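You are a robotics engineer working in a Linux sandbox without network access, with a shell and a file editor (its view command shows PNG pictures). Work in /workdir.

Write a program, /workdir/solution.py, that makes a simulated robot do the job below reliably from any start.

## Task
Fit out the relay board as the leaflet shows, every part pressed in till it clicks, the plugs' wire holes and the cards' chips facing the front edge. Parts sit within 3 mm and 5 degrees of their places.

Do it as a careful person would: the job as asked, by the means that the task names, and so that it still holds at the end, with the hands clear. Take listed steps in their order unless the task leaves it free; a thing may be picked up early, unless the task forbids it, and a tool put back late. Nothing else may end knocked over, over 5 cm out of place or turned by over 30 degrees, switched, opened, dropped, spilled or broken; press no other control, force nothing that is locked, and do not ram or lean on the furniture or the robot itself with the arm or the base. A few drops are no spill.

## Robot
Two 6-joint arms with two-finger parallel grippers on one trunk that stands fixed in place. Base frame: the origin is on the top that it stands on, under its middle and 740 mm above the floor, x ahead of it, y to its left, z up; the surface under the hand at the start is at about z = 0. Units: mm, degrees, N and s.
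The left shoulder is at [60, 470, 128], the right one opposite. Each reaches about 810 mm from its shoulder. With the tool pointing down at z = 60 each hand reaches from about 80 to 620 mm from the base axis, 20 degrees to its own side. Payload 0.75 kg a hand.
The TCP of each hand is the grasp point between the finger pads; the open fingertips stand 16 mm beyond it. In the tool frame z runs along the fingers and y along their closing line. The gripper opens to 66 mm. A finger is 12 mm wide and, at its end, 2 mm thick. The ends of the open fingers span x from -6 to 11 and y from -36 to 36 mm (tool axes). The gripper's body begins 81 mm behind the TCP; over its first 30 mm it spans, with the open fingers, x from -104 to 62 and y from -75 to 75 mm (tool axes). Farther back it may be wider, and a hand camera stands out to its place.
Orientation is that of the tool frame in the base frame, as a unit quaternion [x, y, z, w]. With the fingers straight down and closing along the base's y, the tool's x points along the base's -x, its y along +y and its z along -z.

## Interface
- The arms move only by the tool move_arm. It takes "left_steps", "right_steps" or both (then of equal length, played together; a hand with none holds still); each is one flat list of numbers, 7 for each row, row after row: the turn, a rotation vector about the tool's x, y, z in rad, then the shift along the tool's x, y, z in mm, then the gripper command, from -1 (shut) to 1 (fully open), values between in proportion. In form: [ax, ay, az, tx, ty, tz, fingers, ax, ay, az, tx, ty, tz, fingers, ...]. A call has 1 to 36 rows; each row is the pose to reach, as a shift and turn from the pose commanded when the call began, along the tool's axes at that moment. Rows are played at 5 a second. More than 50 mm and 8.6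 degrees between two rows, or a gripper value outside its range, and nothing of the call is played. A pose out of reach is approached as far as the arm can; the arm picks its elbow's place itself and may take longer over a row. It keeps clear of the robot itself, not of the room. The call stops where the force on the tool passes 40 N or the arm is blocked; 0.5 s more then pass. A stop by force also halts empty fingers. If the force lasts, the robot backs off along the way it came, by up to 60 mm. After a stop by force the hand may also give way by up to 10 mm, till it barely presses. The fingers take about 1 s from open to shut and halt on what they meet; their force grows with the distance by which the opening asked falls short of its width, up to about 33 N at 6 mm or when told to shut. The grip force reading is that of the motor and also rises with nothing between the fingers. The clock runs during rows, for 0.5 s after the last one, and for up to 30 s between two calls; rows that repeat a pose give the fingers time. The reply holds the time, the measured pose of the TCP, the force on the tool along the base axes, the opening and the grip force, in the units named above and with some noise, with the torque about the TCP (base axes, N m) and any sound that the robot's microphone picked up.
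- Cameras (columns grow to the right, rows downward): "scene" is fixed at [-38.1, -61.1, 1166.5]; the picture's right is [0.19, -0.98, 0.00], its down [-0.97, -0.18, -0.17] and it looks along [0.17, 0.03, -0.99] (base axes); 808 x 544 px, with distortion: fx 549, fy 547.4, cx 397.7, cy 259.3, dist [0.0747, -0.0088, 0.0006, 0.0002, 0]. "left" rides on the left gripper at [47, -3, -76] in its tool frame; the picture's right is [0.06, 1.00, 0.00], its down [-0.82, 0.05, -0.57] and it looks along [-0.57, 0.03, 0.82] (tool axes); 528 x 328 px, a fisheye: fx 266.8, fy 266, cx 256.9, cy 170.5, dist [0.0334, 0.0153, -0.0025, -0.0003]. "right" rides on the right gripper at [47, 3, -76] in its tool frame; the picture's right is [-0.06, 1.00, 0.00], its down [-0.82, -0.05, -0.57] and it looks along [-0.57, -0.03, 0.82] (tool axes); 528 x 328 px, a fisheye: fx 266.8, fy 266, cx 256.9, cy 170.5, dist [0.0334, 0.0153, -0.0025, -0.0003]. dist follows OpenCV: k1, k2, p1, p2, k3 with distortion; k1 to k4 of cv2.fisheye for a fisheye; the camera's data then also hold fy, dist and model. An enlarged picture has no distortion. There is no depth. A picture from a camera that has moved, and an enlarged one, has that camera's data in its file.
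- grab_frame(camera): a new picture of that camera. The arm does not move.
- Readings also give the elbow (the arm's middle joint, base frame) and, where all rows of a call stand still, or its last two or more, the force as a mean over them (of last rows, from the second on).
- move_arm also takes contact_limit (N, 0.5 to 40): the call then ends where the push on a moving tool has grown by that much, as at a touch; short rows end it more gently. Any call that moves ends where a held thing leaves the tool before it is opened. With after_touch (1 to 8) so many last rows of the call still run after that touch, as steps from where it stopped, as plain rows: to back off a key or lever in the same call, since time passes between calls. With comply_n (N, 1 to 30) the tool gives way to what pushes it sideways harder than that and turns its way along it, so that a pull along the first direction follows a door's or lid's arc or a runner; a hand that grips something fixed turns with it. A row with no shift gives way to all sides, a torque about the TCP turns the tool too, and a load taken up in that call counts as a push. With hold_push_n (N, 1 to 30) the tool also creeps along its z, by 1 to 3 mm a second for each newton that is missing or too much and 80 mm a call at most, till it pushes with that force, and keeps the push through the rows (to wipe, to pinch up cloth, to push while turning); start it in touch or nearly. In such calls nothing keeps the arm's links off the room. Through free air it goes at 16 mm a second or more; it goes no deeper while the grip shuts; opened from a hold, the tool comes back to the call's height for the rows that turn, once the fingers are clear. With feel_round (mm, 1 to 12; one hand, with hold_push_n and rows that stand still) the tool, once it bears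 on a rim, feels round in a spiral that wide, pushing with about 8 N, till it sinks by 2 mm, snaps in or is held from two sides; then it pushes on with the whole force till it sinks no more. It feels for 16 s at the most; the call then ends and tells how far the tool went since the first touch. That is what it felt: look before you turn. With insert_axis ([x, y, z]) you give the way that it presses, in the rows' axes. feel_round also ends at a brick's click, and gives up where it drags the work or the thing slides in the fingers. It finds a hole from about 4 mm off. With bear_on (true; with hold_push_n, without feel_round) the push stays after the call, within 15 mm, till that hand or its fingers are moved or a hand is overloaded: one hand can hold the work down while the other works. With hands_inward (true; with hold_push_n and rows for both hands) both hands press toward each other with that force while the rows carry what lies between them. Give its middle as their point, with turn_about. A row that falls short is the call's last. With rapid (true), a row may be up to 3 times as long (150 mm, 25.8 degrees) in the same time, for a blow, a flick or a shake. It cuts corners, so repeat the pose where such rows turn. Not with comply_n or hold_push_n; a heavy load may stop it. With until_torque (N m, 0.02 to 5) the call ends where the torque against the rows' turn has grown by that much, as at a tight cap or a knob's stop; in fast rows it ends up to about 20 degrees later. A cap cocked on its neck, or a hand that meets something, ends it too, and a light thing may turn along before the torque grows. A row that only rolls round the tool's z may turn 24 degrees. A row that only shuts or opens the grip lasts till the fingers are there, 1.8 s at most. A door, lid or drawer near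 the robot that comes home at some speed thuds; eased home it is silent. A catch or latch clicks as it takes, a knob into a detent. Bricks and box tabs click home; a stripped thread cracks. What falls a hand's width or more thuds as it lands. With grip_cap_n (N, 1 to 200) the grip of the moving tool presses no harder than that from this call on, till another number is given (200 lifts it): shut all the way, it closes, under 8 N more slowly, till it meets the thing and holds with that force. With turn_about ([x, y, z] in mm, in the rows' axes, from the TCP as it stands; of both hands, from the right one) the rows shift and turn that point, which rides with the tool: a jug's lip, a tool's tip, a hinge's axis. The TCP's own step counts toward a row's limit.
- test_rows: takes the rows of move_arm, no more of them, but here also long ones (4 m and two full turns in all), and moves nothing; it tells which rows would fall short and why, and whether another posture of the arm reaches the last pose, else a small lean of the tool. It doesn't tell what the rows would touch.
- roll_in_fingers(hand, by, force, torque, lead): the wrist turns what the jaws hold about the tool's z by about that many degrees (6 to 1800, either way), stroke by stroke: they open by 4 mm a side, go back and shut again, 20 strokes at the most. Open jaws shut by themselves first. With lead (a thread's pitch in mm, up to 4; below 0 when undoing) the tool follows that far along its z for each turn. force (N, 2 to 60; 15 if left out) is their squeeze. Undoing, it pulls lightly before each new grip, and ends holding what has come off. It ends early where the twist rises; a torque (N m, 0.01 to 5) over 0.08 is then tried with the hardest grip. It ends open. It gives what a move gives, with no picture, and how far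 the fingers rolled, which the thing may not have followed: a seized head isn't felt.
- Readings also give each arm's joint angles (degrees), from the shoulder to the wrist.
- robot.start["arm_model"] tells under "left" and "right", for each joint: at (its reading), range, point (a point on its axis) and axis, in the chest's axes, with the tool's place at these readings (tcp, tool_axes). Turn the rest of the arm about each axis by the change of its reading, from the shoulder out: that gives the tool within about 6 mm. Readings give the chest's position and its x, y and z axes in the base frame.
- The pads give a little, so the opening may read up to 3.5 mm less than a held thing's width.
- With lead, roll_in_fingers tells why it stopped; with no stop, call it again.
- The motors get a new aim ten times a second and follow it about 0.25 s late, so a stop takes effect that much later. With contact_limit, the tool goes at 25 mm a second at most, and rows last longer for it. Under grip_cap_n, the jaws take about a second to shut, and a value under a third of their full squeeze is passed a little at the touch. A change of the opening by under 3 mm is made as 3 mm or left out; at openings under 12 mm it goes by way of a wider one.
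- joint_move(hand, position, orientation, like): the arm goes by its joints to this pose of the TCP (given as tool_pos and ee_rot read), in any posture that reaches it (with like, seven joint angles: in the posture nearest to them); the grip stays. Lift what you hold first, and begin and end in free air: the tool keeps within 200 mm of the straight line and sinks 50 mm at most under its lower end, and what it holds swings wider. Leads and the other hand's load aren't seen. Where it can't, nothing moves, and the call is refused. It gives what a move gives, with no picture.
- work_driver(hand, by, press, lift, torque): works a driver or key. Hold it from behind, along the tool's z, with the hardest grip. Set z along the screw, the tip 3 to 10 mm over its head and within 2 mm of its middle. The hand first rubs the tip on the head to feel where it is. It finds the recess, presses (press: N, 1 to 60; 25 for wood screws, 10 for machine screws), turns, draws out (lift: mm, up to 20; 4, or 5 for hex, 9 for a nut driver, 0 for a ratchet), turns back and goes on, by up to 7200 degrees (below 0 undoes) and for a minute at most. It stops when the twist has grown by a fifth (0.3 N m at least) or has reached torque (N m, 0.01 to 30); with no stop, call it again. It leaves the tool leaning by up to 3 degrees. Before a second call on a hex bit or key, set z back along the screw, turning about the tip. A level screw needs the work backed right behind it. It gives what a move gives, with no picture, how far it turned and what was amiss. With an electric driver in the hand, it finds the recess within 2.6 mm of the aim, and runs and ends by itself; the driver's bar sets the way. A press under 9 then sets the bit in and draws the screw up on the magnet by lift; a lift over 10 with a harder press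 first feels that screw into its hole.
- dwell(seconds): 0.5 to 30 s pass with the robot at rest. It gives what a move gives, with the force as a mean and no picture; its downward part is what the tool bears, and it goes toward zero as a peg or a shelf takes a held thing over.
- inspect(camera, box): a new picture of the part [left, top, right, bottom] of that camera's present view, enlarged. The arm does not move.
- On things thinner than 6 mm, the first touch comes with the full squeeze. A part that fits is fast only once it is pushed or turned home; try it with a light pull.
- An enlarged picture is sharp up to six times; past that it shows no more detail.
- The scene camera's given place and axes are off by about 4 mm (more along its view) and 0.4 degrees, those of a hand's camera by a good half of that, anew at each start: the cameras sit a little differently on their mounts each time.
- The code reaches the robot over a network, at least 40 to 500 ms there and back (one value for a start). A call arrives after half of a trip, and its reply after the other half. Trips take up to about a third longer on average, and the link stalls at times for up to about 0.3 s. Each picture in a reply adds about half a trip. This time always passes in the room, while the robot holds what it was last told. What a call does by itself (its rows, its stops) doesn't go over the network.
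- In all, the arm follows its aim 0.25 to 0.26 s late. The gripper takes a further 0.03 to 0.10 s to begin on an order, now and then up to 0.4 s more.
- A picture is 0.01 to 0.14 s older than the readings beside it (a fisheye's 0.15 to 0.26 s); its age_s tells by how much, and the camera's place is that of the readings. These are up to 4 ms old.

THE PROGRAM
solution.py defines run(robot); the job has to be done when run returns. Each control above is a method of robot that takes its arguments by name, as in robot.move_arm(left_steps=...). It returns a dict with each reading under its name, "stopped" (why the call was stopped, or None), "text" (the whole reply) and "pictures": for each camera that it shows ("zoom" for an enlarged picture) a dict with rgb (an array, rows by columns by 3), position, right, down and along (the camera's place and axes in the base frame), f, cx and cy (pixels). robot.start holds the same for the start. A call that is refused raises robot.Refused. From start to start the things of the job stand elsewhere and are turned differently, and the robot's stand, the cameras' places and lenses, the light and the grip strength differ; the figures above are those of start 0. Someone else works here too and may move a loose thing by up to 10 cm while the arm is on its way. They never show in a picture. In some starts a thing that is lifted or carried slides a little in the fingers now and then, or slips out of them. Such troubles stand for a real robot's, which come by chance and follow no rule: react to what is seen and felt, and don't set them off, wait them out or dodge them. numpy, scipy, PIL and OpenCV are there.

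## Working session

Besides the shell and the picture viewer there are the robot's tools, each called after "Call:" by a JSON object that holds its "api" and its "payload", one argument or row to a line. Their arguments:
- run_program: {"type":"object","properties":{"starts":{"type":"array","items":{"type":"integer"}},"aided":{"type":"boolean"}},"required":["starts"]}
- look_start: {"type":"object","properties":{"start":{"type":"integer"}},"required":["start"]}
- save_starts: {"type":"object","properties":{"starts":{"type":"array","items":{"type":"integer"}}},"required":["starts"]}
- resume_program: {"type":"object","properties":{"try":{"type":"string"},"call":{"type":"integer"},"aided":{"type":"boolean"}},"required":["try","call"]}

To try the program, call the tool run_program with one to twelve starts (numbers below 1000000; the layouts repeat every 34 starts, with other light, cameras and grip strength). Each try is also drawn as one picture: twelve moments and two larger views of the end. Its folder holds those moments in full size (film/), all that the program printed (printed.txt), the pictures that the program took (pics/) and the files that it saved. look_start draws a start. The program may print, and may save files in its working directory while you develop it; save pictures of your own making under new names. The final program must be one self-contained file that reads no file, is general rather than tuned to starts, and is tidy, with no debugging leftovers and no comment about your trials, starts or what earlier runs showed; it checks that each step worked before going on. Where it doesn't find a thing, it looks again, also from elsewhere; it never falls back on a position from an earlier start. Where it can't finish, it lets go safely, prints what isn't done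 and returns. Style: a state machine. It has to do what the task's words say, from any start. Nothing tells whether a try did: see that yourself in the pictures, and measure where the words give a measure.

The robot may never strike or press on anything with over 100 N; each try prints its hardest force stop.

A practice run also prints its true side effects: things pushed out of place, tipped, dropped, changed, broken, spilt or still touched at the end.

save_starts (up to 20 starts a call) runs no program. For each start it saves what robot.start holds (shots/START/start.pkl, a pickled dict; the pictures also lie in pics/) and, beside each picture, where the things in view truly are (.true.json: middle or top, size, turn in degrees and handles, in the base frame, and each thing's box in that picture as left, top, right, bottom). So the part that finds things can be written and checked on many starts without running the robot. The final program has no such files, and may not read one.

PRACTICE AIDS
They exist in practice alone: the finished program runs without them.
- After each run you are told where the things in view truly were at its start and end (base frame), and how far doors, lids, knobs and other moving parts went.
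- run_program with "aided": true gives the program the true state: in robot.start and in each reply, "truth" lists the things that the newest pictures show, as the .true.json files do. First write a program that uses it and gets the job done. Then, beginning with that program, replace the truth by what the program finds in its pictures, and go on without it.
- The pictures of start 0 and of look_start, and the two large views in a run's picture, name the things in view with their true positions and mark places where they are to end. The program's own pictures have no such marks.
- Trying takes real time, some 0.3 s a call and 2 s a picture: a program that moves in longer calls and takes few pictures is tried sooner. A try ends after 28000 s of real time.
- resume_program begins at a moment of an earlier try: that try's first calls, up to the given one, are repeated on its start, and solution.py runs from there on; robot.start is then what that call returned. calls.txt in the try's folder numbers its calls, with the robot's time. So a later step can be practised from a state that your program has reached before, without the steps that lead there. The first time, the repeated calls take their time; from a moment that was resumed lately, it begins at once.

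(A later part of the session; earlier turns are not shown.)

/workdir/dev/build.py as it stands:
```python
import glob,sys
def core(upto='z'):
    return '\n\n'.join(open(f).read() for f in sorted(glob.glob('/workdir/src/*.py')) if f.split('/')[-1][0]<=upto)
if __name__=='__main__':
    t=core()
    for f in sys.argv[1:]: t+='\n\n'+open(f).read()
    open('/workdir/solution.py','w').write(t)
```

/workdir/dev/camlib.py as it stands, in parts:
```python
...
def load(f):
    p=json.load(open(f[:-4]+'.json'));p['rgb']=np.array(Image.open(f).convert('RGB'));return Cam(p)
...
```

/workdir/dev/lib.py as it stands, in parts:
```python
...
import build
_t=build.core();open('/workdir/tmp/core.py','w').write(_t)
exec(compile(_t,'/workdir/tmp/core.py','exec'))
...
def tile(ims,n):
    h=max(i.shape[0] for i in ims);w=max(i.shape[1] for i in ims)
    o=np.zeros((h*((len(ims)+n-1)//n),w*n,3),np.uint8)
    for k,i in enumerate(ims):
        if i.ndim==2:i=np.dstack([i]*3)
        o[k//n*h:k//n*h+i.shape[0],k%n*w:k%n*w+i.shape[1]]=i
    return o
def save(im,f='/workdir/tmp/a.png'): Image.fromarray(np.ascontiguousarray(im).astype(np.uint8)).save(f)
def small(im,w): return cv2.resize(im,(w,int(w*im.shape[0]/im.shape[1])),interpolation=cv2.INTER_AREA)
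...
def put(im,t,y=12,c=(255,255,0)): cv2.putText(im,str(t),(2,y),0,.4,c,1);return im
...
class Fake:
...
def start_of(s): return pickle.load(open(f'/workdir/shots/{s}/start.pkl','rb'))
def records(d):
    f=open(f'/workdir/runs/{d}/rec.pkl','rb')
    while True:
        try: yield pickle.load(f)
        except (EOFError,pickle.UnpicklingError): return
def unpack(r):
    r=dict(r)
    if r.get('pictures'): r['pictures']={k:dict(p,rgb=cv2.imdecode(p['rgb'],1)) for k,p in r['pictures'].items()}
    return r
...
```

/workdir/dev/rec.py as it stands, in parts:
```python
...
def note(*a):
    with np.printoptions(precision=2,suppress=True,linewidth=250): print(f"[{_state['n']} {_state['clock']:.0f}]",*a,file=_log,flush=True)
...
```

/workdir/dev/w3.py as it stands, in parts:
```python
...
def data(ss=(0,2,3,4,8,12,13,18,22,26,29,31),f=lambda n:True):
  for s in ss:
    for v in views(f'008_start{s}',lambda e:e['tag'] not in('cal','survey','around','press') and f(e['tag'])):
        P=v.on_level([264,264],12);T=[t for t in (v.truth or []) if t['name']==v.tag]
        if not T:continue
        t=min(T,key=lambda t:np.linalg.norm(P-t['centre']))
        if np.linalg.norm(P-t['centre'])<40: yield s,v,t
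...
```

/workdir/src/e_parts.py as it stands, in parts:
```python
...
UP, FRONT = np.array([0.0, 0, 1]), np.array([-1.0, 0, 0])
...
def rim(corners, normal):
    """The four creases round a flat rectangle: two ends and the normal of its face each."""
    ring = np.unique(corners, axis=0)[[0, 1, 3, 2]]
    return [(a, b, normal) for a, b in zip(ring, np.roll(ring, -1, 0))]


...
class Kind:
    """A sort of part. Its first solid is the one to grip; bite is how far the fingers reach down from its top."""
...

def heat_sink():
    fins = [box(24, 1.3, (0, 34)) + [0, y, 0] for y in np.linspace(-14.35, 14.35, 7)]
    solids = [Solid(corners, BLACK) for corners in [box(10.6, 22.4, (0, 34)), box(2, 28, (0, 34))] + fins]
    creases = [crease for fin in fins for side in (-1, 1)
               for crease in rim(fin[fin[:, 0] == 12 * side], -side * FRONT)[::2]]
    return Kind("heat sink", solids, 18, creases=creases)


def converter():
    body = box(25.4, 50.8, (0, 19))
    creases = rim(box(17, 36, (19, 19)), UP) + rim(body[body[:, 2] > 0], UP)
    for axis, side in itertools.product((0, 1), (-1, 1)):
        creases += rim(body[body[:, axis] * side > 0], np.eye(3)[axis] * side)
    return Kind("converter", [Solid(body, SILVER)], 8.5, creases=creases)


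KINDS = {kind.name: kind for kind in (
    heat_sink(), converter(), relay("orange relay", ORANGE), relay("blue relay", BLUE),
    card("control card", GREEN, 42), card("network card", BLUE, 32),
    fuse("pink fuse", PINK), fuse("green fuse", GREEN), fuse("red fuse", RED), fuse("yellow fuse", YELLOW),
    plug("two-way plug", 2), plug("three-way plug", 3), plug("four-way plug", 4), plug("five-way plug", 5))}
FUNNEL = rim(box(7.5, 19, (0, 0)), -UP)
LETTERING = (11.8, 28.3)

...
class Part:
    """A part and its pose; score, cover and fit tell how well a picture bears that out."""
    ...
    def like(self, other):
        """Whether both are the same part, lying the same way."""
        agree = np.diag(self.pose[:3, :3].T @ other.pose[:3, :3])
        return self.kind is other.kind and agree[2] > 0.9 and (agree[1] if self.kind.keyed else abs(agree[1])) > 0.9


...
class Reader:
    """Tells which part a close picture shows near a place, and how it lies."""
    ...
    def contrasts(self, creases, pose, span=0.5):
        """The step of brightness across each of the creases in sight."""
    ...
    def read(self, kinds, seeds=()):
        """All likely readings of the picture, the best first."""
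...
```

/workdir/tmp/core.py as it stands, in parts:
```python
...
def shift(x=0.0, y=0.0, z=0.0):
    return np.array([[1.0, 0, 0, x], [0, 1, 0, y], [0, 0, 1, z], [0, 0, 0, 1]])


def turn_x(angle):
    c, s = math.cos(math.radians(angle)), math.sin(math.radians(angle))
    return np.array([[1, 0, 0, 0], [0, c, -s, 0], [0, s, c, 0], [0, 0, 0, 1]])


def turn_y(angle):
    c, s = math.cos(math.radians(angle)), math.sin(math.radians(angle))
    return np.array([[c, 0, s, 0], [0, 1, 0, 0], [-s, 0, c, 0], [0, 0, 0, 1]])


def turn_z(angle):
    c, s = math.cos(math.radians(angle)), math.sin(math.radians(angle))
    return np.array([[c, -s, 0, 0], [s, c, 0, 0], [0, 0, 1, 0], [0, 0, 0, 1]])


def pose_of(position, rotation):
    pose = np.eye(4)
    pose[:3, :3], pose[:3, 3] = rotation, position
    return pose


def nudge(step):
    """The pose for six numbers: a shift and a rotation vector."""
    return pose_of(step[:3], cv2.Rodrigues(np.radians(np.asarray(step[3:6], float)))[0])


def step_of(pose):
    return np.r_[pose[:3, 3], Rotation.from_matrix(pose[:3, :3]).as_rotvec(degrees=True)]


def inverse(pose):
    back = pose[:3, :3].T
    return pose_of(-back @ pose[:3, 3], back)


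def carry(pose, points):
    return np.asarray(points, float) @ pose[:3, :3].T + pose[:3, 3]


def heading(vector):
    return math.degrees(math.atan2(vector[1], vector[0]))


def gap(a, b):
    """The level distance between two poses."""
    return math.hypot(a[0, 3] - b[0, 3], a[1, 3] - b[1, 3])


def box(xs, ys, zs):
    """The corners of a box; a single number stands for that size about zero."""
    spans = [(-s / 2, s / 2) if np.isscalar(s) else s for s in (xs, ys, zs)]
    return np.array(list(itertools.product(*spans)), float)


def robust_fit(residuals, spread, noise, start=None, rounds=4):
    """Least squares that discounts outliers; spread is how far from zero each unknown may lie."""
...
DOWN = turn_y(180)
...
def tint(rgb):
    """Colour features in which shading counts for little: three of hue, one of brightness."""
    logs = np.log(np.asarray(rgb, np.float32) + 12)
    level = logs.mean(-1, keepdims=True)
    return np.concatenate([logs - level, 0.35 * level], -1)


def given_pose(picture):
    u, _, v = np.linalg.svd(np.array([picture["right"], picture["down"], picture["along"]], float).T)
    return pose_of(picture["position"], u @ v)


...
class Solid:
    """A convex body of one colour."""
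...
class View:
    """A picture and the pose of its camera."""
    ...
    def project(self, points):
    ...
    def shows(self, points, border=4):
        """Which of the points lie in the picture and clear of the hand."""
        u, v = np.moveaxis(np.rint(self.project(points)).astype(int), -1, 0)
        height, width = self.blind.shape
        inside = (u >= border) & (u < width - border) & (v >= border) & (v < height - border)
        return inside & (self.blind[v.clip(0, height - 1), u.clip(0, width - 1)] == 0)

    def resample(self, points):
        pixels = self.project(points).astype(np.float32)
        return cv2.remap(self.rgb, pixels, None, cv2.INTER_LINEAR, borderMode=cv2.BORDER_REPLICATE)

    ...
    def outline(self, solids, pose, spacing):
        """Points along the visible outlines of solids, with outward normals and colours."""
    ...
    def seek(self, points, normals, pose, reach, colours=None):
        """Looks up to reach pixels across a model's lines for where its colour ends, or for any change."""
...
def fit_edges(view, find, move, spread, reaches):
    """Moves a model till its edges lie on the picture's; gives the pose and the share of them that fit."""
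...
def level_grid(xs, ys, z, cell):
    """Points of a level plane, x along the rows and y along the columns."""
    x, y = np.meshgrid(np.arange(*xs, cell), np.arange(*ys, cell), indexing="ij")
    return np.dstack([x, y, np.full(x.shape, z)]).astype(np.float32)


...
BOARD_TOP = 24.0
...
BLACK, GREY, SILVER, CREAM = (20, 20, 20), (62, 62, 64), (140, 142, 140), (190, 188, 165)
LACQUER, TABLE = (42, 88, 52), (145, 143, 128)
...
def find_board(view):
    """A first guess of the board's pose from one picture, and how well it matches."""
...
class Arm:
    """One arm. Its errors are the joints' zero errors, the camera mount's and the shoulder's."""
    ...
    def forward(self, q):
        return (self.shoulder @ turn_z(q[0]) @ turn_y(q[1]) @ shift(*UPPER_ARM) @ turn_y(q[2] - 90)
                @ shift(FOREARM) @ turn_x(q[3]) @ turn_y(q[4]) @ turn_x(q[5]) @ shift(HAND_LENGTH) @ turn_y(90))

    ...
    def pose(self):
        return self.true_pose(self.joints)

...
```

View /workdir/tmp/a.png

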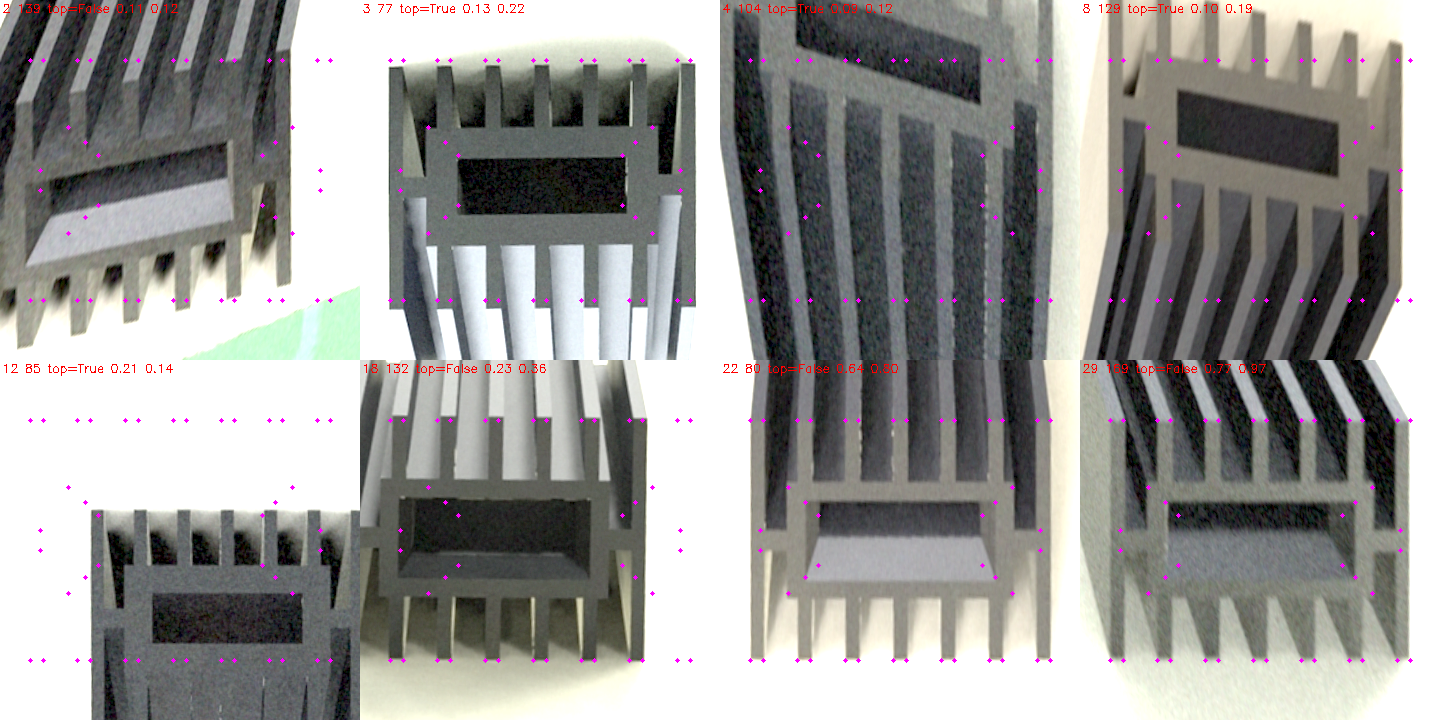

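```bash
cd /workdir; python - <<'E'
p='src/e_parts.py';t=open(p).read()
a=t.index('def heat_sink');b=t.index('def converter')
t=t[:a]+'''def heat_sink():
    """Its slot runs right through and widens to a funnel at the foot."""
    fins = [box(24, 1.3, (0, 34)) + [0, y, 0] for y in np.linspace(-14.35, 14.35, 7)]
    solids = [Solid(corners, BLACK) for corners in [box(11.6, 22.6, (0, 34)), box(2, 28, (0, 34))] + fins]
    creases = [crease for fin in fins for side in (-1, 1)
               for crease in rim(fin[fin[:, 0] == 12 * side], -side * FRONT)[::2]]
    mouths = rim(box(5.5, 16.8, (34, 34)), UP) + rim(box(8, 19.2, (0, 0)), -UP)
    return Kind("heat sink", solids, 18, creases=creases + mouths * 2)


'''+t[b:]
t=t.replace('FUNNEL = rim(box(7.5, 19, (0, 0)), -UP)\n','')
open(p,'w').write(t)
E
cd dev; cat > w7.py <<'E'
from w3 import *
k=KINDS['heat sink']
for s,v,t in data(f=lambda n:'heat' in n):
    R=Reader(v,np.array(t['centre']));L=R.read([k])
    if not L:print(s,v.n,'none');continue
    p=L[0];o=[q for q in L if not q.like(p)];T=turn_z(t['yaw']-90)@k.rests[1];ok=p.like(Part(k,T))
    eye=carry(inverse(p.pose),v.pose[:3,3]);top=eye[2]>17;Q=p.pose@shift(z=34)@turn_y(180) if top else p.pose
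    e=carry(inverse(Q),v.pose[:3,3]);c=-e[2]/np.linalg.norm(e)
    print(s,v.n,ok,'top ' if top else 'FOOT',f'{c:.2f} fit {p.fit:.2f} cov {p.cover:.2f} m {p.score-o[0].score:.0f}',R.contrasts(rim(box(8,19.2,(0,0)),-UP),Q),R.contrasts(rim(box(5.5,16.8,(0,0)),-UP),Q))
E
python w7.py
```

```text
0 114 True FOOT -0.09 fit 0.98 cov 0.83 m 0 [] []
2 139 True FOOT 0.50 fit 0.91 cov 0.88 m 70 [0.63 0.53 0.5  0.36] [0.38 0.09 0.02 0.05]
2 141 True FOOT 0.02 fit 0.96 cov 0.98 m 0 [] []
3 74 none
3 77 True top  0.83 fit 0.16 cov 0.68 m 47 [0.12 0.03 0.01 0.04] [0.07 0.16 0.83 0.1 ]
4 102 True top  0.48 fit 0.96 cov 0.89 m 117 [0.   0.02 0.   0.  ] [0.74 0.79 1.08 1.06]
4 104 True top  0.52 fit 0.95 cov 0.97 m 113 [0.   0.01 0.02 0.02] [0.68 1.15 1.11 1.38]
8 127 False FOOT 0.09 fit 0.53 cov 0.89 m 0 [] []
8 129 True top  0.47 fit 0.83 cov 0.87 m 112 [0.02 0.02 0.02 0.01] [0.98 1.06 0.96 1.11]
8 131 False top  -0.09 fit 0.76 cov 0.96 m 0 [] []
12 80 False top  0.01 fit 0.94 cov 0.88 m 0 [] []
12 82 False top  0.03 fit 0.97 cov 0.83 m 0 [] []
12 85 True top  0.86 fit 0.97 cov 0.96 m 107 [0.   0.04 0.03 0.04] [0.71 0.91 0.93 1.06]
13 80 False top  0.16 fit 0.65 cov 0.91 m 0 [] []
13 82 False top  0.18 fit 0.92 cov 0.96 m 0 [] []
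13 84 True top  0.29 fit 0.84 cov 0.96 m 59 [1.43 0.   0.67 0.01] [1.43 1.04 1.39 1.45]
18 128 False top  0.05 fit 0.41 cov 0.90 m 0 [] []
18 130 True top  0.57 fit 0.56 cov 0.98 m 89 [0.   0.   0.27 0.  ] [0.78 0.9  1.09 0.71]
18 132 False top  0.84 fit 0.25 cov 0.70 m 8 [0.01 0.01 0.32 0.03] [0.02 0.4  0.05 0.04]
22 76 False top  0.13 fit 0.37 cov 0.91 m 0 [] []
22 78 False top  0.10 fit 0.98 cov 0.95 m 0 [] []
22 80 True FOOT 0.50 fit 0.92 cov 0.94 m 40 [0.98 0.21 0.3  0.38] [0.27 0.18 0.   0.2 ]
26 76 True top  0.49 fit 0.47 cov 0.40 m 28 [0.33 0.02 0.12 0.02] [0.1  0.18 0.63 0.12]
26 78 True FOOT -0.08 fit 0.69 cov 0.98 m 0 [] []
29 167 False top  0.03 fit 0.96 cov 0.90 m 0 [] []
29 169 True FOOT 0.45 fit 0.99 cov 0.87 m 18 [1.3  0.79 0.03 0.01] [0.11 0.05 0.01 0.23]
29 171 True top  -0.06 fit 0.99 cov 0.92 m 0 [] []
31 74 True top  0.17 fit 0.48 cov 0.95 m 0 [] []
31 76 True FOOT 0.51 fit 0.30 cov 0.91 m 57 [1.15 0.11 0.03 0.35] [0.12 0.03 0.01 0.  ]
31 78 True FOOT 0.31 fit 0.38 cov 0.96 m 1 [0.85 0.24 0.07 0.13] [0.29 0.16 0.14 0.13]
```

```bash
cd /workdir/dev; cat > w9.py <<'E'
from lib import *
for s in (0,3,8,13):
    seq=[];n=0
    for e in records(f'008_start{s}'):
        if e['kind']=='start':A={h:Arm(Fake(unpack(e['r'])),h) for h in('left','right')}
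        if e['kind']=='call':last=e
        if e['kind']=='play':
            if len(seq)>2 and n<2:
                n+=1;print(s);[print('  ',x) for x in seq]
            seq=[f"cmd-q {e['cmd']-e['q']} drag {e['drag']} t={last['r']['clock']}"];q0=e['q']
        if e['kind']=='view':seq.append(f"moved {e['q']-q0} t={last['r'].get('clock')}")
print(last['r']['text'])
R=[]
for s in (0,2,3,4,8,12,13,18,22,26,29,31):
    L=[];p=None
    for e in records(f'008_start{s}'):
        if e['kind']=='start':A={h:Arm(Fake(unpack(e['r'])),h) for h in('left','right')}
        if e['kind']=='play':p=e
        if e['kind']=='view' and p is not None and e['h']=='left' and p['h']=='left':
            q=e['q'];L.append((p['cmd']-q,p['drag'],np.linalg.norm((A['left'].forward(q)-A['left'].shoulder)[:2,3])/500,q));p=None
    y=np.array([l[0] for l in L]);d=np.array([l[1] for l in L]);ld=np.array([l[2] for l in L]);o=[]
    for j in range(6):
        k=(abs(d[:,j])>.99)&(abs(y[:,j])<4);X=np.c_[np.ones(k.sum()),d[k,j]]*(ld[k,None] if j==1 else 1);c=np.linalg.lstsq(X,y[k,j],rcond=None)[0];o+=[*c,np.std(y[k,j]-X@c)]
    print(s,np.array(o))
E
python w9.py
```

```text
0
   cmd-q [-0.04  0.17 -0.91 -0.28  0.36 -0.09] drag [-1.    1.   -1.   -0.77  1.   -0.54] t=6.8
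   moved [ 0.02  0.05 -0.13  0.03  0.12  0.01] t=None
   moved [ 0.02  0.06 -0.17  0.03  0.13  0.  ] t=None
0
   cmd-q [-0.25 -0.93  0.71  0.82 -0.58 -0.15] drag [ 1.    1.   -1.    0.76  1.   -1.  ] t=79.8
   moved [-0.01 -0.09  0.15 -0.01 -0.13  0.01] t=None
   moved [-0.01 -0.09  0.15 -0.01 -0.13  0.01] t=None
3
   cmd-q [-0.06  0.17  0.52 -0.14 -0.64  0.06] drag [-1.    1.   -1.   -0.09  1.    1.  ] t=9.5
   moved [ 0.01  0.22 -0.43 -0.05  0.2   0.01] t=None
   moved [ 0.01  0.22 -0.45 -0.06  0.22  0.01] t=None
3
   cmd-q [ 0.04  0.97 -1.04  0.07  0.11 -0.22] drag [ 1.    1.   -1.    0.04  1.   -0.28] t=68.4
   moved [ 0.07 -0.   -0.04 -0.04  0.02  0.01] t=None
   moved [ 0.07  0.01 -0.05 -0.04  0.02  0.02] t=None
8
   cmd-q [ 0.17  0.19 -0.41 -0.23 -0.16  0.23] drag [-1.    1.   -1.   -0.18  1.    0.53] t=7.2
   moved [ 0.04  0.02 -0.08 -0.03  0.01  0.08] t=None
   moved [ 0.05  0.05 -0.13 -0.03  0.03  0.09] t=None
8
   cmd-q [-0.29 -0.73  0.26  0.93 -0.22 -0.22] drag [ 1.    1.   -1.    0.76  1.   -1.  ] t=84.7
   moved [ 0.01 -0.02  0.11  0.04  0.   -0.2 ] t=None
   moved [ 0.01  0.03 -0.02  0.04  0.06 -0.19] t=None
13
   cmd-q [ 0.21  0.14 -0.7  -0.54  0.06  0.26] drag [-1.    1.   -1.    0.88  1.   -0.33] t=6.6
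   moved [-0.01  0.13 -0.12  0.    0.06  0.03] t=None
   moved [-0.01  0.14 -0.14  0.    0.06  0.02] t=None
13
   cmd-q [-0.21 -0.23 -0.82  0.99  0.27 -0.17] drag [ 1.    1.   -1.    0.76  1.   -1.  ] t=85.0
   moved [ 0.08  0.34 -0.74 -0.01  0.43  0.  ] t=None
   moved [ 0.08  0.37 -0.79 -0.01  0.45  0.01] t=None
every row is in reach
0 [ 0.06  0.08  0.26 -0.6   0.78  0.27  0.02  0.31  0.26 -0.09  0.13  0.36 -0.14  0.13  0.21  0.07  0.1   0.34]
2 [ 0.14 -0.11  0.33 -0.32  0.83  0.4  -0.14  0.37  0.36 -0.28  0.29  0.53 -0.02  0.14  0.32  0.08  0.03  0.43]
3 [ 0.03 -0.05  0.53 -0.13  0.74  0.53 -0.19  0.27  0.75 -0.02  0.07  0.62  0.04  0.1   0.5   0.08 -0.12  0.73]
4 [-0.14  0.01  0.28 -0.58  0.65  0.38  0.05  0.28  0.66  0.02  0.25  0.42 -0.11  0.09  0.36 -0.08 -0.05  0.37]
8 [ 0.05  0.05  0.26 -0.47  0.78  0.23  0.    0.41  0.25 -0.06  0.1   0.47 -0.08  0.13  0.24  0.05  0.11  0.35]
12 [-0.01  0.12  0.21 -0.57  0.68  0.25 -0.05  0.32  0.28 -0.34  0.15  0.36  0.02  0.25  0.19  0.06  0.12  0.24]
13 [ 0.19  0.07  0.21 -0.7   0.77  0.24  0.09  0.29  0.34 -0.29  0.18  0.38 -0.14  0.15  0.26  0.22  0.13  0.34]
18 [ 0.03  0.11  0.23 -0.72  0.7   0.17  0.08  0.31  0.25 -0.2   0.12  0.58 -0.01  0.19  0.27  0.06  0.08  0.26]
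22 [ 0.05  0.    0.37 -0.38  0.65  0.37  0.12  0.21  0.56  0.09  0.2   0.44 -0.07  0.03  0.34 -0.03  0.05  0.38]
26 [-0.06  0.02  0.32 -0.22  0.74  0.32 -0.07  0.29  0.37  0.17  0.13  0.49  0.17  0.07  0.27 -0.11  0.05  0.42]
29 [ 0.05 -0.03  0.36 -0.18  0.68  0.42 -0.03  0.23  0.57  0.05  0.05  0.59  0.03  0.04  0.34  0.06 -0.07  0.47]
31 [-0.09  0.04  0.29 -0.31  0.63  0.39  0.04  0.25  0.54 -0.22  0.16  0.47 -0.13  0.06  0.37 -0.08  0.07  0.41]
```

```bash
cd /workdir/dev; cat > w10.py <<'E'
from lib import *
ims=[]
for s in range(0,34,2):
    st=start_of(s);p=st['pictures']['scene'];v=View(p,given_pose(p));g=level_grid((250,700),(-750,750),0,3)[::-1,::-1];im=v.resample(g).copy();im[~v.shows(g,0)]=0
    T=json.load(open(f'../shots/{s}/pics/000_scene.true.json'));T=T if isinstance(T,list) else T['things']
    for t in T:cv2.circle(im,(int((750-t['centre'][1])/3),int((700-t['centre'][0])/3)),7,(255,0,255),1)
    im[int(250/3),::4]=(255,0,0);ims.append(put(im,s,c=(255,0,0)))
save(tile(ims,3))
E
python w10.py
```

```text
(no output)
```

View /workdir/tmp/a.png

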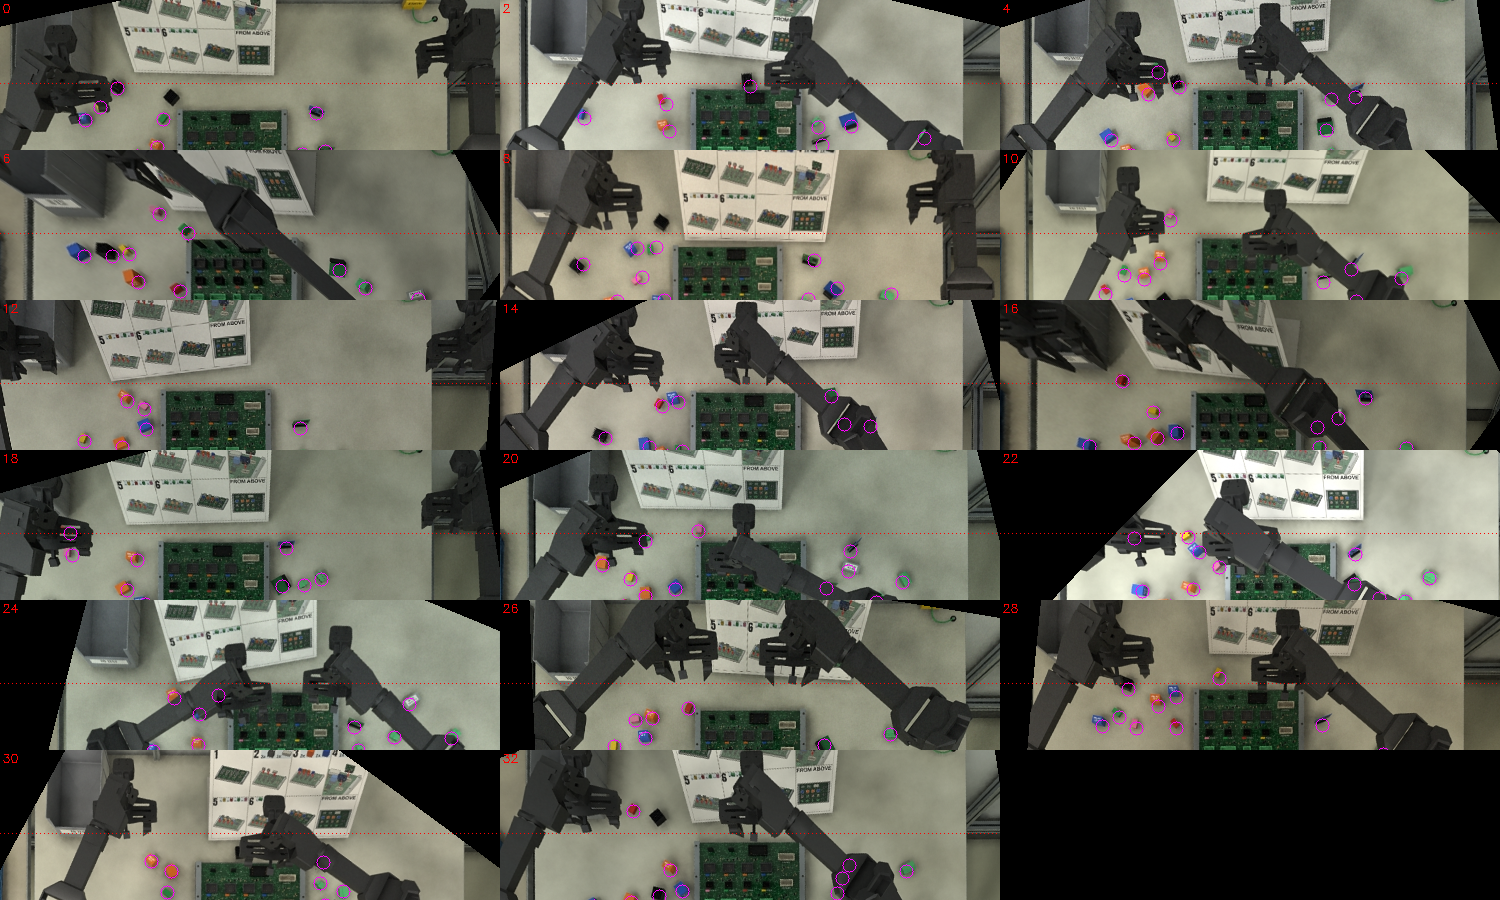

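```bash
cd /workdir/dev; cat > w11.py <<'E'
from lib import *
ims=[]
for s in (2,6,10,16,20,24,28,32,5):
    ims.append(put(start_of(s)['pictures']['left']['rgb'].copy(),s))
save(tile([small(i,440) for i in ims],3))
E
python w11.py
```

```text
(no output)
```

View /workdir/tmp/a.png

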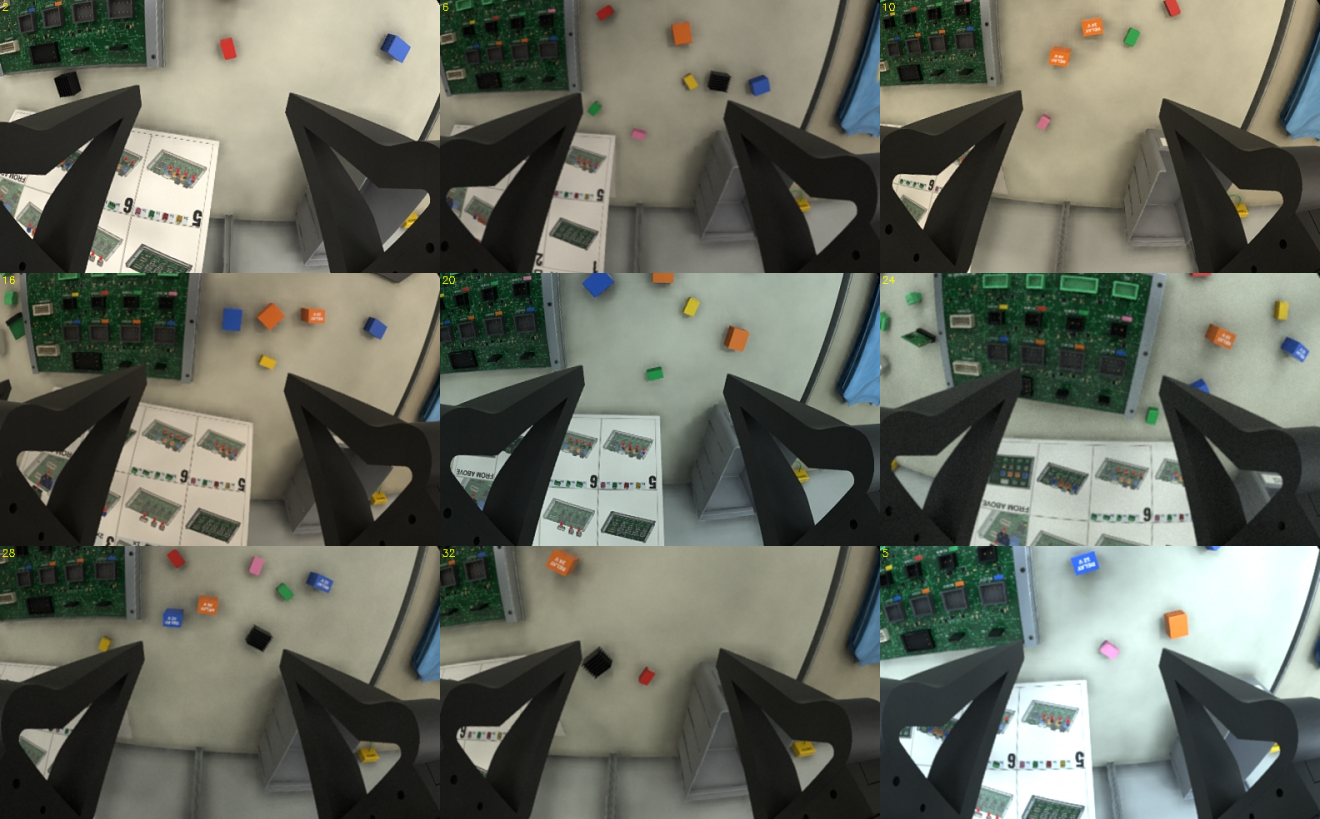

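```bash
cd /workdir; cat > src/d_arm.py <<'E'
# ---------------------------------------------------------------- the arms

UPPER_ARM, FOREARM, HAND_LENGTH = (59.55, 0.0, 300.0), 300.0, 199.8
JOINT_RANGE = np.array([(-150, 150), (-100, 66), (14, 172), (-125, 125), (14, 121), (-170, 170)], float)
FULL_OPENING = 66.0
FINGERTIP = np.array([3.0, 0.0, 16.1])
HAND_BODY = (box((-104, -35), 50, (-135, -81)), box((30, 62), 32, (-105, -72)),
             box(50, 150, (-110, -62)), box(84, 90, (-235, -105)))
ERROR_SPREAD = (1, 1, 1, 3, 3, 3) + (2, 2, 3, 0.3, 0.3, 0.3) + (1, 1, 3, 0.2, 0.2, 0.2)
TIP_SHAPE = np.array([(-1.6, -0.1, 16.1), (8.4, -0.1, 16.1), (-1.6, 2.2, 16.1), (8.4, 2.2, 16.1),
                      (-7.8, 0.6, -13.9), (14.6, 0.6, -13.9), (-7.8, 14.2, -13.9), (14.6, 14.2, -13.9)])


def fingers(opening, margin=0.0, heights=(0, 30, 60, 85), across=(-1, 1), through=(0, 1)):
    """Points round each of the two fingers in the tool frame, margin wider than they are."""
    one = FINGERTIP + np.array([(a * (5.6 + 0.33 * h + margin), opening / 2 + b * (2.0 + 0.42 * h + margin), -h)
                                for h in heights for a in across for b in through])
    return [one, one * [1, -1, 1]]


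class Stopped(Exception):
    """A move ended early or could not be made."""


class Arm:
    """One arm, steered by its joint readings.

    errors holds the joints' zero errors, the camera mount's and the shoulder's. Each joint rests short of
    its command by a sag and, against the way it last moved, by friction; both are learnt as it goes."""

    def __init__(self, robot, name):
        self.robot, self.name = robot, name
        self.side = 1 if name == "left" else -1
        self.shoulder = shift(60, 470 * self.side, 128)
        self.errors = np.zeros(len(ERROR_SPREAD))
        self.take(robot.start)
        self.mount = inverse(self.read_pose) @ given_pose(robot.start["pictures"][name])
        self.lens = View(robot.start["pictures"][name], np.eye(4))
        self.command, self.aim, self.drag = self.read_pose, self.joints, np.zeros(6)
        self.lags = np.array([(0, 0.2), (-0.4, 0.7), (0, 0.33), (0, 0.28), (0, 0.25), (0, 0.2)])
        self.doubts = np.tile(np.diag([0.1, 0.01]), (6, 1, 1))
        self.opening = FULL_OPENING

    def take(self, reply):
        self.reply = reply
        rotation = Rotation.from_quat(reply[self.name + "_ee_rot"]).as_matrix()
        self.read_pose = pose_of(reply[self.name + "_tool_pos"], rotation)
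        self.joints = self.joints_for(self.read_pose)
        self.width = float(reply[self.name + "_width"])
        self.push = float(reply[self.name + "_contact_force"][2])

    def forward(self, q):
        return (self.shoulder @ turn_z(q[0]) @ turn_y(q[1]) @ shift(*UPPER_ARM) @ turn_y(q[2] - 90)
                @ shift(FOREARM) @ turn_x(q[3]) @ turn_y(q[4]) @ turn_x(q[5]) @ shift(HAND_LENGTH) @ turn_y(90))

    def joints_for(self, pose):
        x, y, z = pose[:3, 3] - HAND_LENGTH * pose[:3, 2] - self.shoulder[:3, 3]
        upper, crank = math.hypot(*UPPER_ARM), math.atan2(UPPER_ARM[0], UPPER_ARM[2])
        cosine = (x * x + y * y + z * z - upper ** 2 - FOREARM ** 2) / (2 * upper * FOREARM)
        bend = math.acos(max(-1.0, min(1.0, cosine)))
        lean = math.atan2(math.hypot(x, y), z) - math.atan2(FOREARM * math.sin(bend), upper + FOREARM * math.cos(bend))
        waist, shoulder, elbow = np.degrees([math.atan2(y, x), lean - crank, bend + crank])
        w = turn_y(90 - shoulder - elbow) @ turn_z(-waist) @ pose @ turn_y(-90)
        wrist = math.atan2(w[1, 0], -w[2, 0]), math.acos(max(-1.0, min(1.0, w[0, 0]))), math.atan2(w[0, 1], w[0, 2])
        return np.r_[waist, shoulder, elbow, np.degrees(wrist)]

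    def stand(self, errors):
        """What the shoulder's error does to a pose."""
        return self.shoulder @ nudge(errors[12:]) @ inverse(self.shoulder)

    def true_pose(self, q, errors=None):
        errors = self.errors if errors is None else errors
        return self.stand(errors) @ self.forward(q + errors[:6])

    def camera_pose(self, q, errors=None):
        errors = self.errors if errors is None else errors
        return self.true_pose(q, errors) @ self.mount @ nudge(errors[6:12])

    @property
    def pose(self):
        return self.true_pose(self.joints)

    def solve(self, pose, spare=2.0):
        """The joint readings at which the tool truly has this pose, or None with less than spare to their ends."""
        q = self.joints_for(inverse(self.stand(self.errors)) @ pose) - self.errors[:6]
        return q if ((q > JOINT_RANGE[:, 0] + spare) & (q < JOINT_RANGE[:, 1] - spare)).all() else None

    def lag_factors(self):
        """What each joint's sag and friction count for at present; the shoulder's grow with its load."""
        factors = np.c_[np.ones(6), self.drag]
        factors[1] *= gap(self.forward(self.aim), self.shoulder) / 500
        return factors

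    def learn(self):
        """Corrects the lags by where the arm has come to rest in free air."""
        for joint, factors in enumerate(self.lag_factors()):
            doubt = self.doubts[joint] + np.diag([0.003, 0.0005])
            gain = doubt @ factors / (factors @ doubt @ factors + 0.001 + 0.1 * (1 - abs(self.drag[joint])))
            self.lags[joint] += gain * np.clip(self.aim[joint] - self.joints[joint], -1, 1)
            self.doubts[joint] = doubt - np.outer(gain, factors @ doubt)
        self.lags = self.lags.clip((-2, 0.05), (2, 1.2))

    def play(self, path, opening=None, **options):
        """Runs through joint readings, one row each; gives the replies' text."""
        self.opening = self.opening if opening is None else min(opening, FULL_OPENING)
        grip = 2 * self.opening / FULL_OPENING - 1
        commands = []
        for q in path:
            self.drag = np.clip(self.drag + (q - self.aim) / 0.15, -1, 1)
            self.doubts[:, 0, 0] += 0.001 * np.abs(q - self.aim).max()
            self.aim = q
            last = commands[-1] if commands else self.command
            step = step_of(inverse(last) @ self.forward(q + (self.lags * self.lag_factors()).sum(1)))
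            count = int(max(np.linalg.norm(step[:3]) / 49, np.linalg.norm(step[3:]) / 8.5)) + 1
            commands += [last @ nudge(step * (k + 1) / count) for k in range(count)]
        heard = ""
        for first in range(0, len(commands), 36):
            batch = commands[first:first + 36]
            steps = [step_of(inverse(self.command) @ command) for command in batch]
            rows = [float(v) for step in steps for v in (*np.radians(step[3:]), *step[:3], grip)]
            self.take(self.robot.move_arm(**{self.name + "_steps": rows}, **options))
            self.command = batch[-1]
            heard += self.reply["text"]
            if self.reply["stopped"]:
                self.command, self.aim, self.drag = self.read_pose, self.joints, np.zeros(6)
                raise Stopped(self.reply["stopped"])
        return heard

    def glide(self, path, opening=None):
        """Runs a path through free air, eases out at its end and lets the arm come to rest."""
        before, end = ([self.aim] + path)[-2:]
        self.play(path[:-1] + [end + share * (before - end) for share in (0.45, 0.17, 0.04, 0, 0, 0)], opening)
        self.learn()

    def straight(self, pose, pace=40.0):
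        """The path straight to a pose, at pace mm a row."""
        end = self.solve(pose, 0)
        path = None if end is None else self.line(self.aim, end, pace)
        if path is None:
            raise Stopped("out of reach")
        return path

    def home_in(self, pose, point, level=0.3, upright=0.8):
        """Corrects the arm till a point of the tool is that near to where the pose would have it."""
        wanted, goal = carry(pose, point), self.straight(pose)[-1]
        for _ in range(7):
            miss = wanted - carry(self.pose, point)
            astray = np.abs(goal - self.joints)[3:] > 0.4
            note('  home', miss, goal - self.joints, self.drag)
            if np.linalg.norm(miss[:2]) < level and abs(miss[2]) < upright and not astray.any():
                return True
            q = np.r_[self.joints[:3], np.where(astray, goal[3:], self.joints[3:])]
            here = carry(self.true_pose(q), point)
            levers = np.stack([carry(self.true_pose(q + d), point) - here for d in np.eye(6)[:3] * 0.1], 1) / 0.1
            change = np.linalg.solve(levers.T @ levers + 0.3 * np.eye(3), levers.T @ (wanted - here))
            moves = np.r_[np.linalg.norm(levers * change / [[level], [level], [upright]], axis=0) > 0.4, astray]
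            q[:3] += change
            self.drag = np.where(moves, np.sign(q - self.joints), self.drag)
            self.aim = np.where(moves, q, self.joints)
            self.play([self.aim] * 4)
            self.learn()
        return False

    def line(self, start, end, pace=40.0):
        """Joint readings along the straight way between two of them, or None if it leaves the arm's reach."""
        a, b = self.true_pose(start), self.true_pose(end)
        swing = np.linalg.norm(step_of(inverse(a) @ b)[3:])
        swing = max(swing, abs(end[5] - start[5] - end[0] + start[0]))
        count = int(max(np.linalg.norm(b[:3, 3] - a[:3, 3]) / pace, swing / 7.0)) + 1
        path = []
        for share in np.arange(1, count) / count:
            pose = self.true_pose(start + share * (end - start))
            pose[:3, 3] = a[:3, 3] + share * (b[:3, 3] - a[:3, 3])
            path.append(self.solve(pose, 1))
        if any(q is None for q in path):
            return None
        path.append(end)
        return path if np.abs(np.diff([start] + path, axis=0)).max() < 30 else None

    def raised(self, q, height, reach=(0, 1000)):
        """The posture with the tool at least this high, drawn in or out as far as that needs."""
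        pose = self.true_pose(q)
        outward = (pose - self.shoulder)[:2, 3]
        radius = np.linalg.norm(outward)
        wanted = float(np.clip(radius, *reach))
        if pose[2, 3] >= height and wanted == radius:
            return q
        for change in (0, -10, 10, -25, 25, -50, 50, -90):
            moved = outward * ((wanted + change) / radius - 1)
            found = self.solve(shift(*moved, max(height - pose[2, 3], 0)) @ pose)
            if found is not None:
                return found
        return None

    def look_at(self, corners, border=6):
        """An enlarged picture of these points."""
        self.lens.pose = self.camera_pose(self.joints)
        pixels = self.lens.project(corners)
        return self.look((pixels.min(0) + pixels.max(0)) / 2, max(np.ptp(pixels, axis=0).max() / 2 + border, 44))

    def look(self, middle=None, half=None):
        """A picture of the hand camera at rest: all of it, or the square of this half size about a pixel."""
        for _ in range(3):
            if middle is None:
                picture = self.robot.grab_frame(camera=self.name)["pictures"][self.name]
            else:
                half = int(min(half, 163))
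                u, v = np.clip(middle, half, (527 - half, 327 - half)).astype(int)
                square = [int(u - half), int(v - half), int(u + half), int(v + half)]
                picture = self.robot.inspect(camera=self.name, box=square)["pictures"]["zoom"]
            lens = given_pose(picture)
            before, self.joints = self.forward(self.joints), self.joints_for(lens @ inverse(self.mount))
            if np.linalg.norm((self.forward(self.joints) - before)[:3, 3]) < 0.6:
                break
        tool = self.pose
        blinds = [carry(tool @ shift(z=dz), finger) for finger in fingers(self.width - 1, 1.0) for dz in (1,)]
        view = View(picture, self.camera_pose(self.joints), blinds)
        view.joints, view.tool = self.joints, tool
        return view


def facing(point, yaw, tilt, back=0.0):
    """The tool pose that points at a place from back mm away; a tilt below zero lowers the camera's side."""
    return shift(*point) @ turn_z(yaw) @ turn_y(tilt) @ DOWN @ shift(z=-back)


def measure_fingertips(view, opening):
    """The edges of both fingertips, in the tool frame, or None where they do not fit."""
    one = TIP_SHAPE + [0, opening / 2, 0]
    tips = [Solid(one, BLACK), Solid(one * [1, -1, 1], BLACK)]
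    view.blind[:] = 0

    def find(pose, reach):
        points, normals, colours = view.outline(tips, pose, 6)
        low = points[:, 2] > -8
        return view.seek(points[low], normals[low], pose, reach, colours[low])

    pose, fit = fit_edges(view, find, lambda x: view.tool @ shift(*x), (3, 3, 4), (24, 14, 8, 4, 3))
    note('tips', fit, step_of(inverse(view.tool) @ pose))
    return find(pose, 3) if fit > 0.6 else None


def calibrate(arms, board, sights):
    """Fits the arms' errors and the board's pose to the pictures of the board and of the fingertips."""
    count = len(ERROR_SPREAD)

    def unpack(x):
        return (shift(x[0], x[1], BOARD_TOP) @ turn_z(x[2]),
                {arm: x[3 + i * count:3 + (i + 1) * count] for i, arm in enumerate(arms)})

    def misses(x):
        pose, errors = unpack(x)
        for arm, view, _, _ in sights:
            view.pose = arm.camera_pose(view.joints, errors[arm])
        return np.concatenate([edges.misses(view, arm.true_pose(view.joints, errors[arm]) if on_hand else pose)
                               for arm, view, edges, on_hand in sights])

    x = np.r_[board[:2, 3], heading(board[:, 0]), np.concatenate([arm.errors for arm in arms])]
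    for noise in (10.0, 1.5):
        x = robust_fit(misses, (1e4, 1e4, 1e3) + ERROR_SPREAD * len(arms), noise, x, 2)
    board, errors = unpack(x)
    for arm in arms:
        arm.errors = errors[arm]
    return board, float(np.median(np.abs(misses(x))))
E
cat > dev/w12.py <<'E'
from lib import *
LEAFLET_LEAN=60
def sheet(pose,us,ws):
    u,w=np.meshgrid(us,ws);return carry(pose,np.dstack([w*.5,u,w*.866]))
def find_leaflet(view):
    cell=4.0;ws=np.arange(-24,120,cell);us=np.arange(-240,241,cell)
    u,w=np.meshgrid(us,ws);model=np.full(u.shape+(3,),TABLE,np.uint8)
    model[(w>=0)&(abs(u)<212)]=(175,175,168)
    for c,col in ((154,(110,125,110)),(52,(110,125,110)),(-50,(80,100,85)),(-152,(50,70,58))): model[(abs(u-c)<36)&(abs(w-62)<20)]=col
    model=tint(cv2.GaussianBlur(model,(0,0),1.));best=(None,-1)
    wide=np.arange(-420,421,cell)
    for x in range(400,600,6):
        for yaw in range(-15,16,3):
            P=shift(x)@turn_z(yaw);g=sheet(P,wide,ws);seen=tint(view.resample(g));seen[~view.shows(g)]=tint(TABLE)
            sc=cv2.matchTemplate(seen,model,cv2.TM_CCOEFF_NORMED)[0];i=sc.argmax()
            if sc[i]>best[1]:best=(P@shift(0,wide[i]+240),sc[i])
    return best
ims=[];t0=time.process_time()
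for s in range(34):
    p=start_of(s)['pictures']['scene'];v=View(p,given_pose(p));P,sc=find_leaflet(v);b,_=find_board(v)
    im=v.resample(sheet(P,np.arange(260,-260,-2.2),np.arange(240,-40,-2.2))).copy();im[int(240/2.2),::3]=im[::3,int(48/2.2)]=im[::3,int(472/2.2)]=(255,0,0)
    ims.append(put(im,f'{s} {sc:.2f} {P[0,3]:.0f} {P[1,3]:.0f} {heading(P[:,0]):.0f}',c=(255,0,0)))
print((time.process_time()-t0)/34);save(tile(ims,6))
E
sed -i 's/^_t=build.core()/note=lambda *a:None\n_t=build.core()/' dev/lib.py; cd dev; python w12.py
```

```text
1.741855867617647
```

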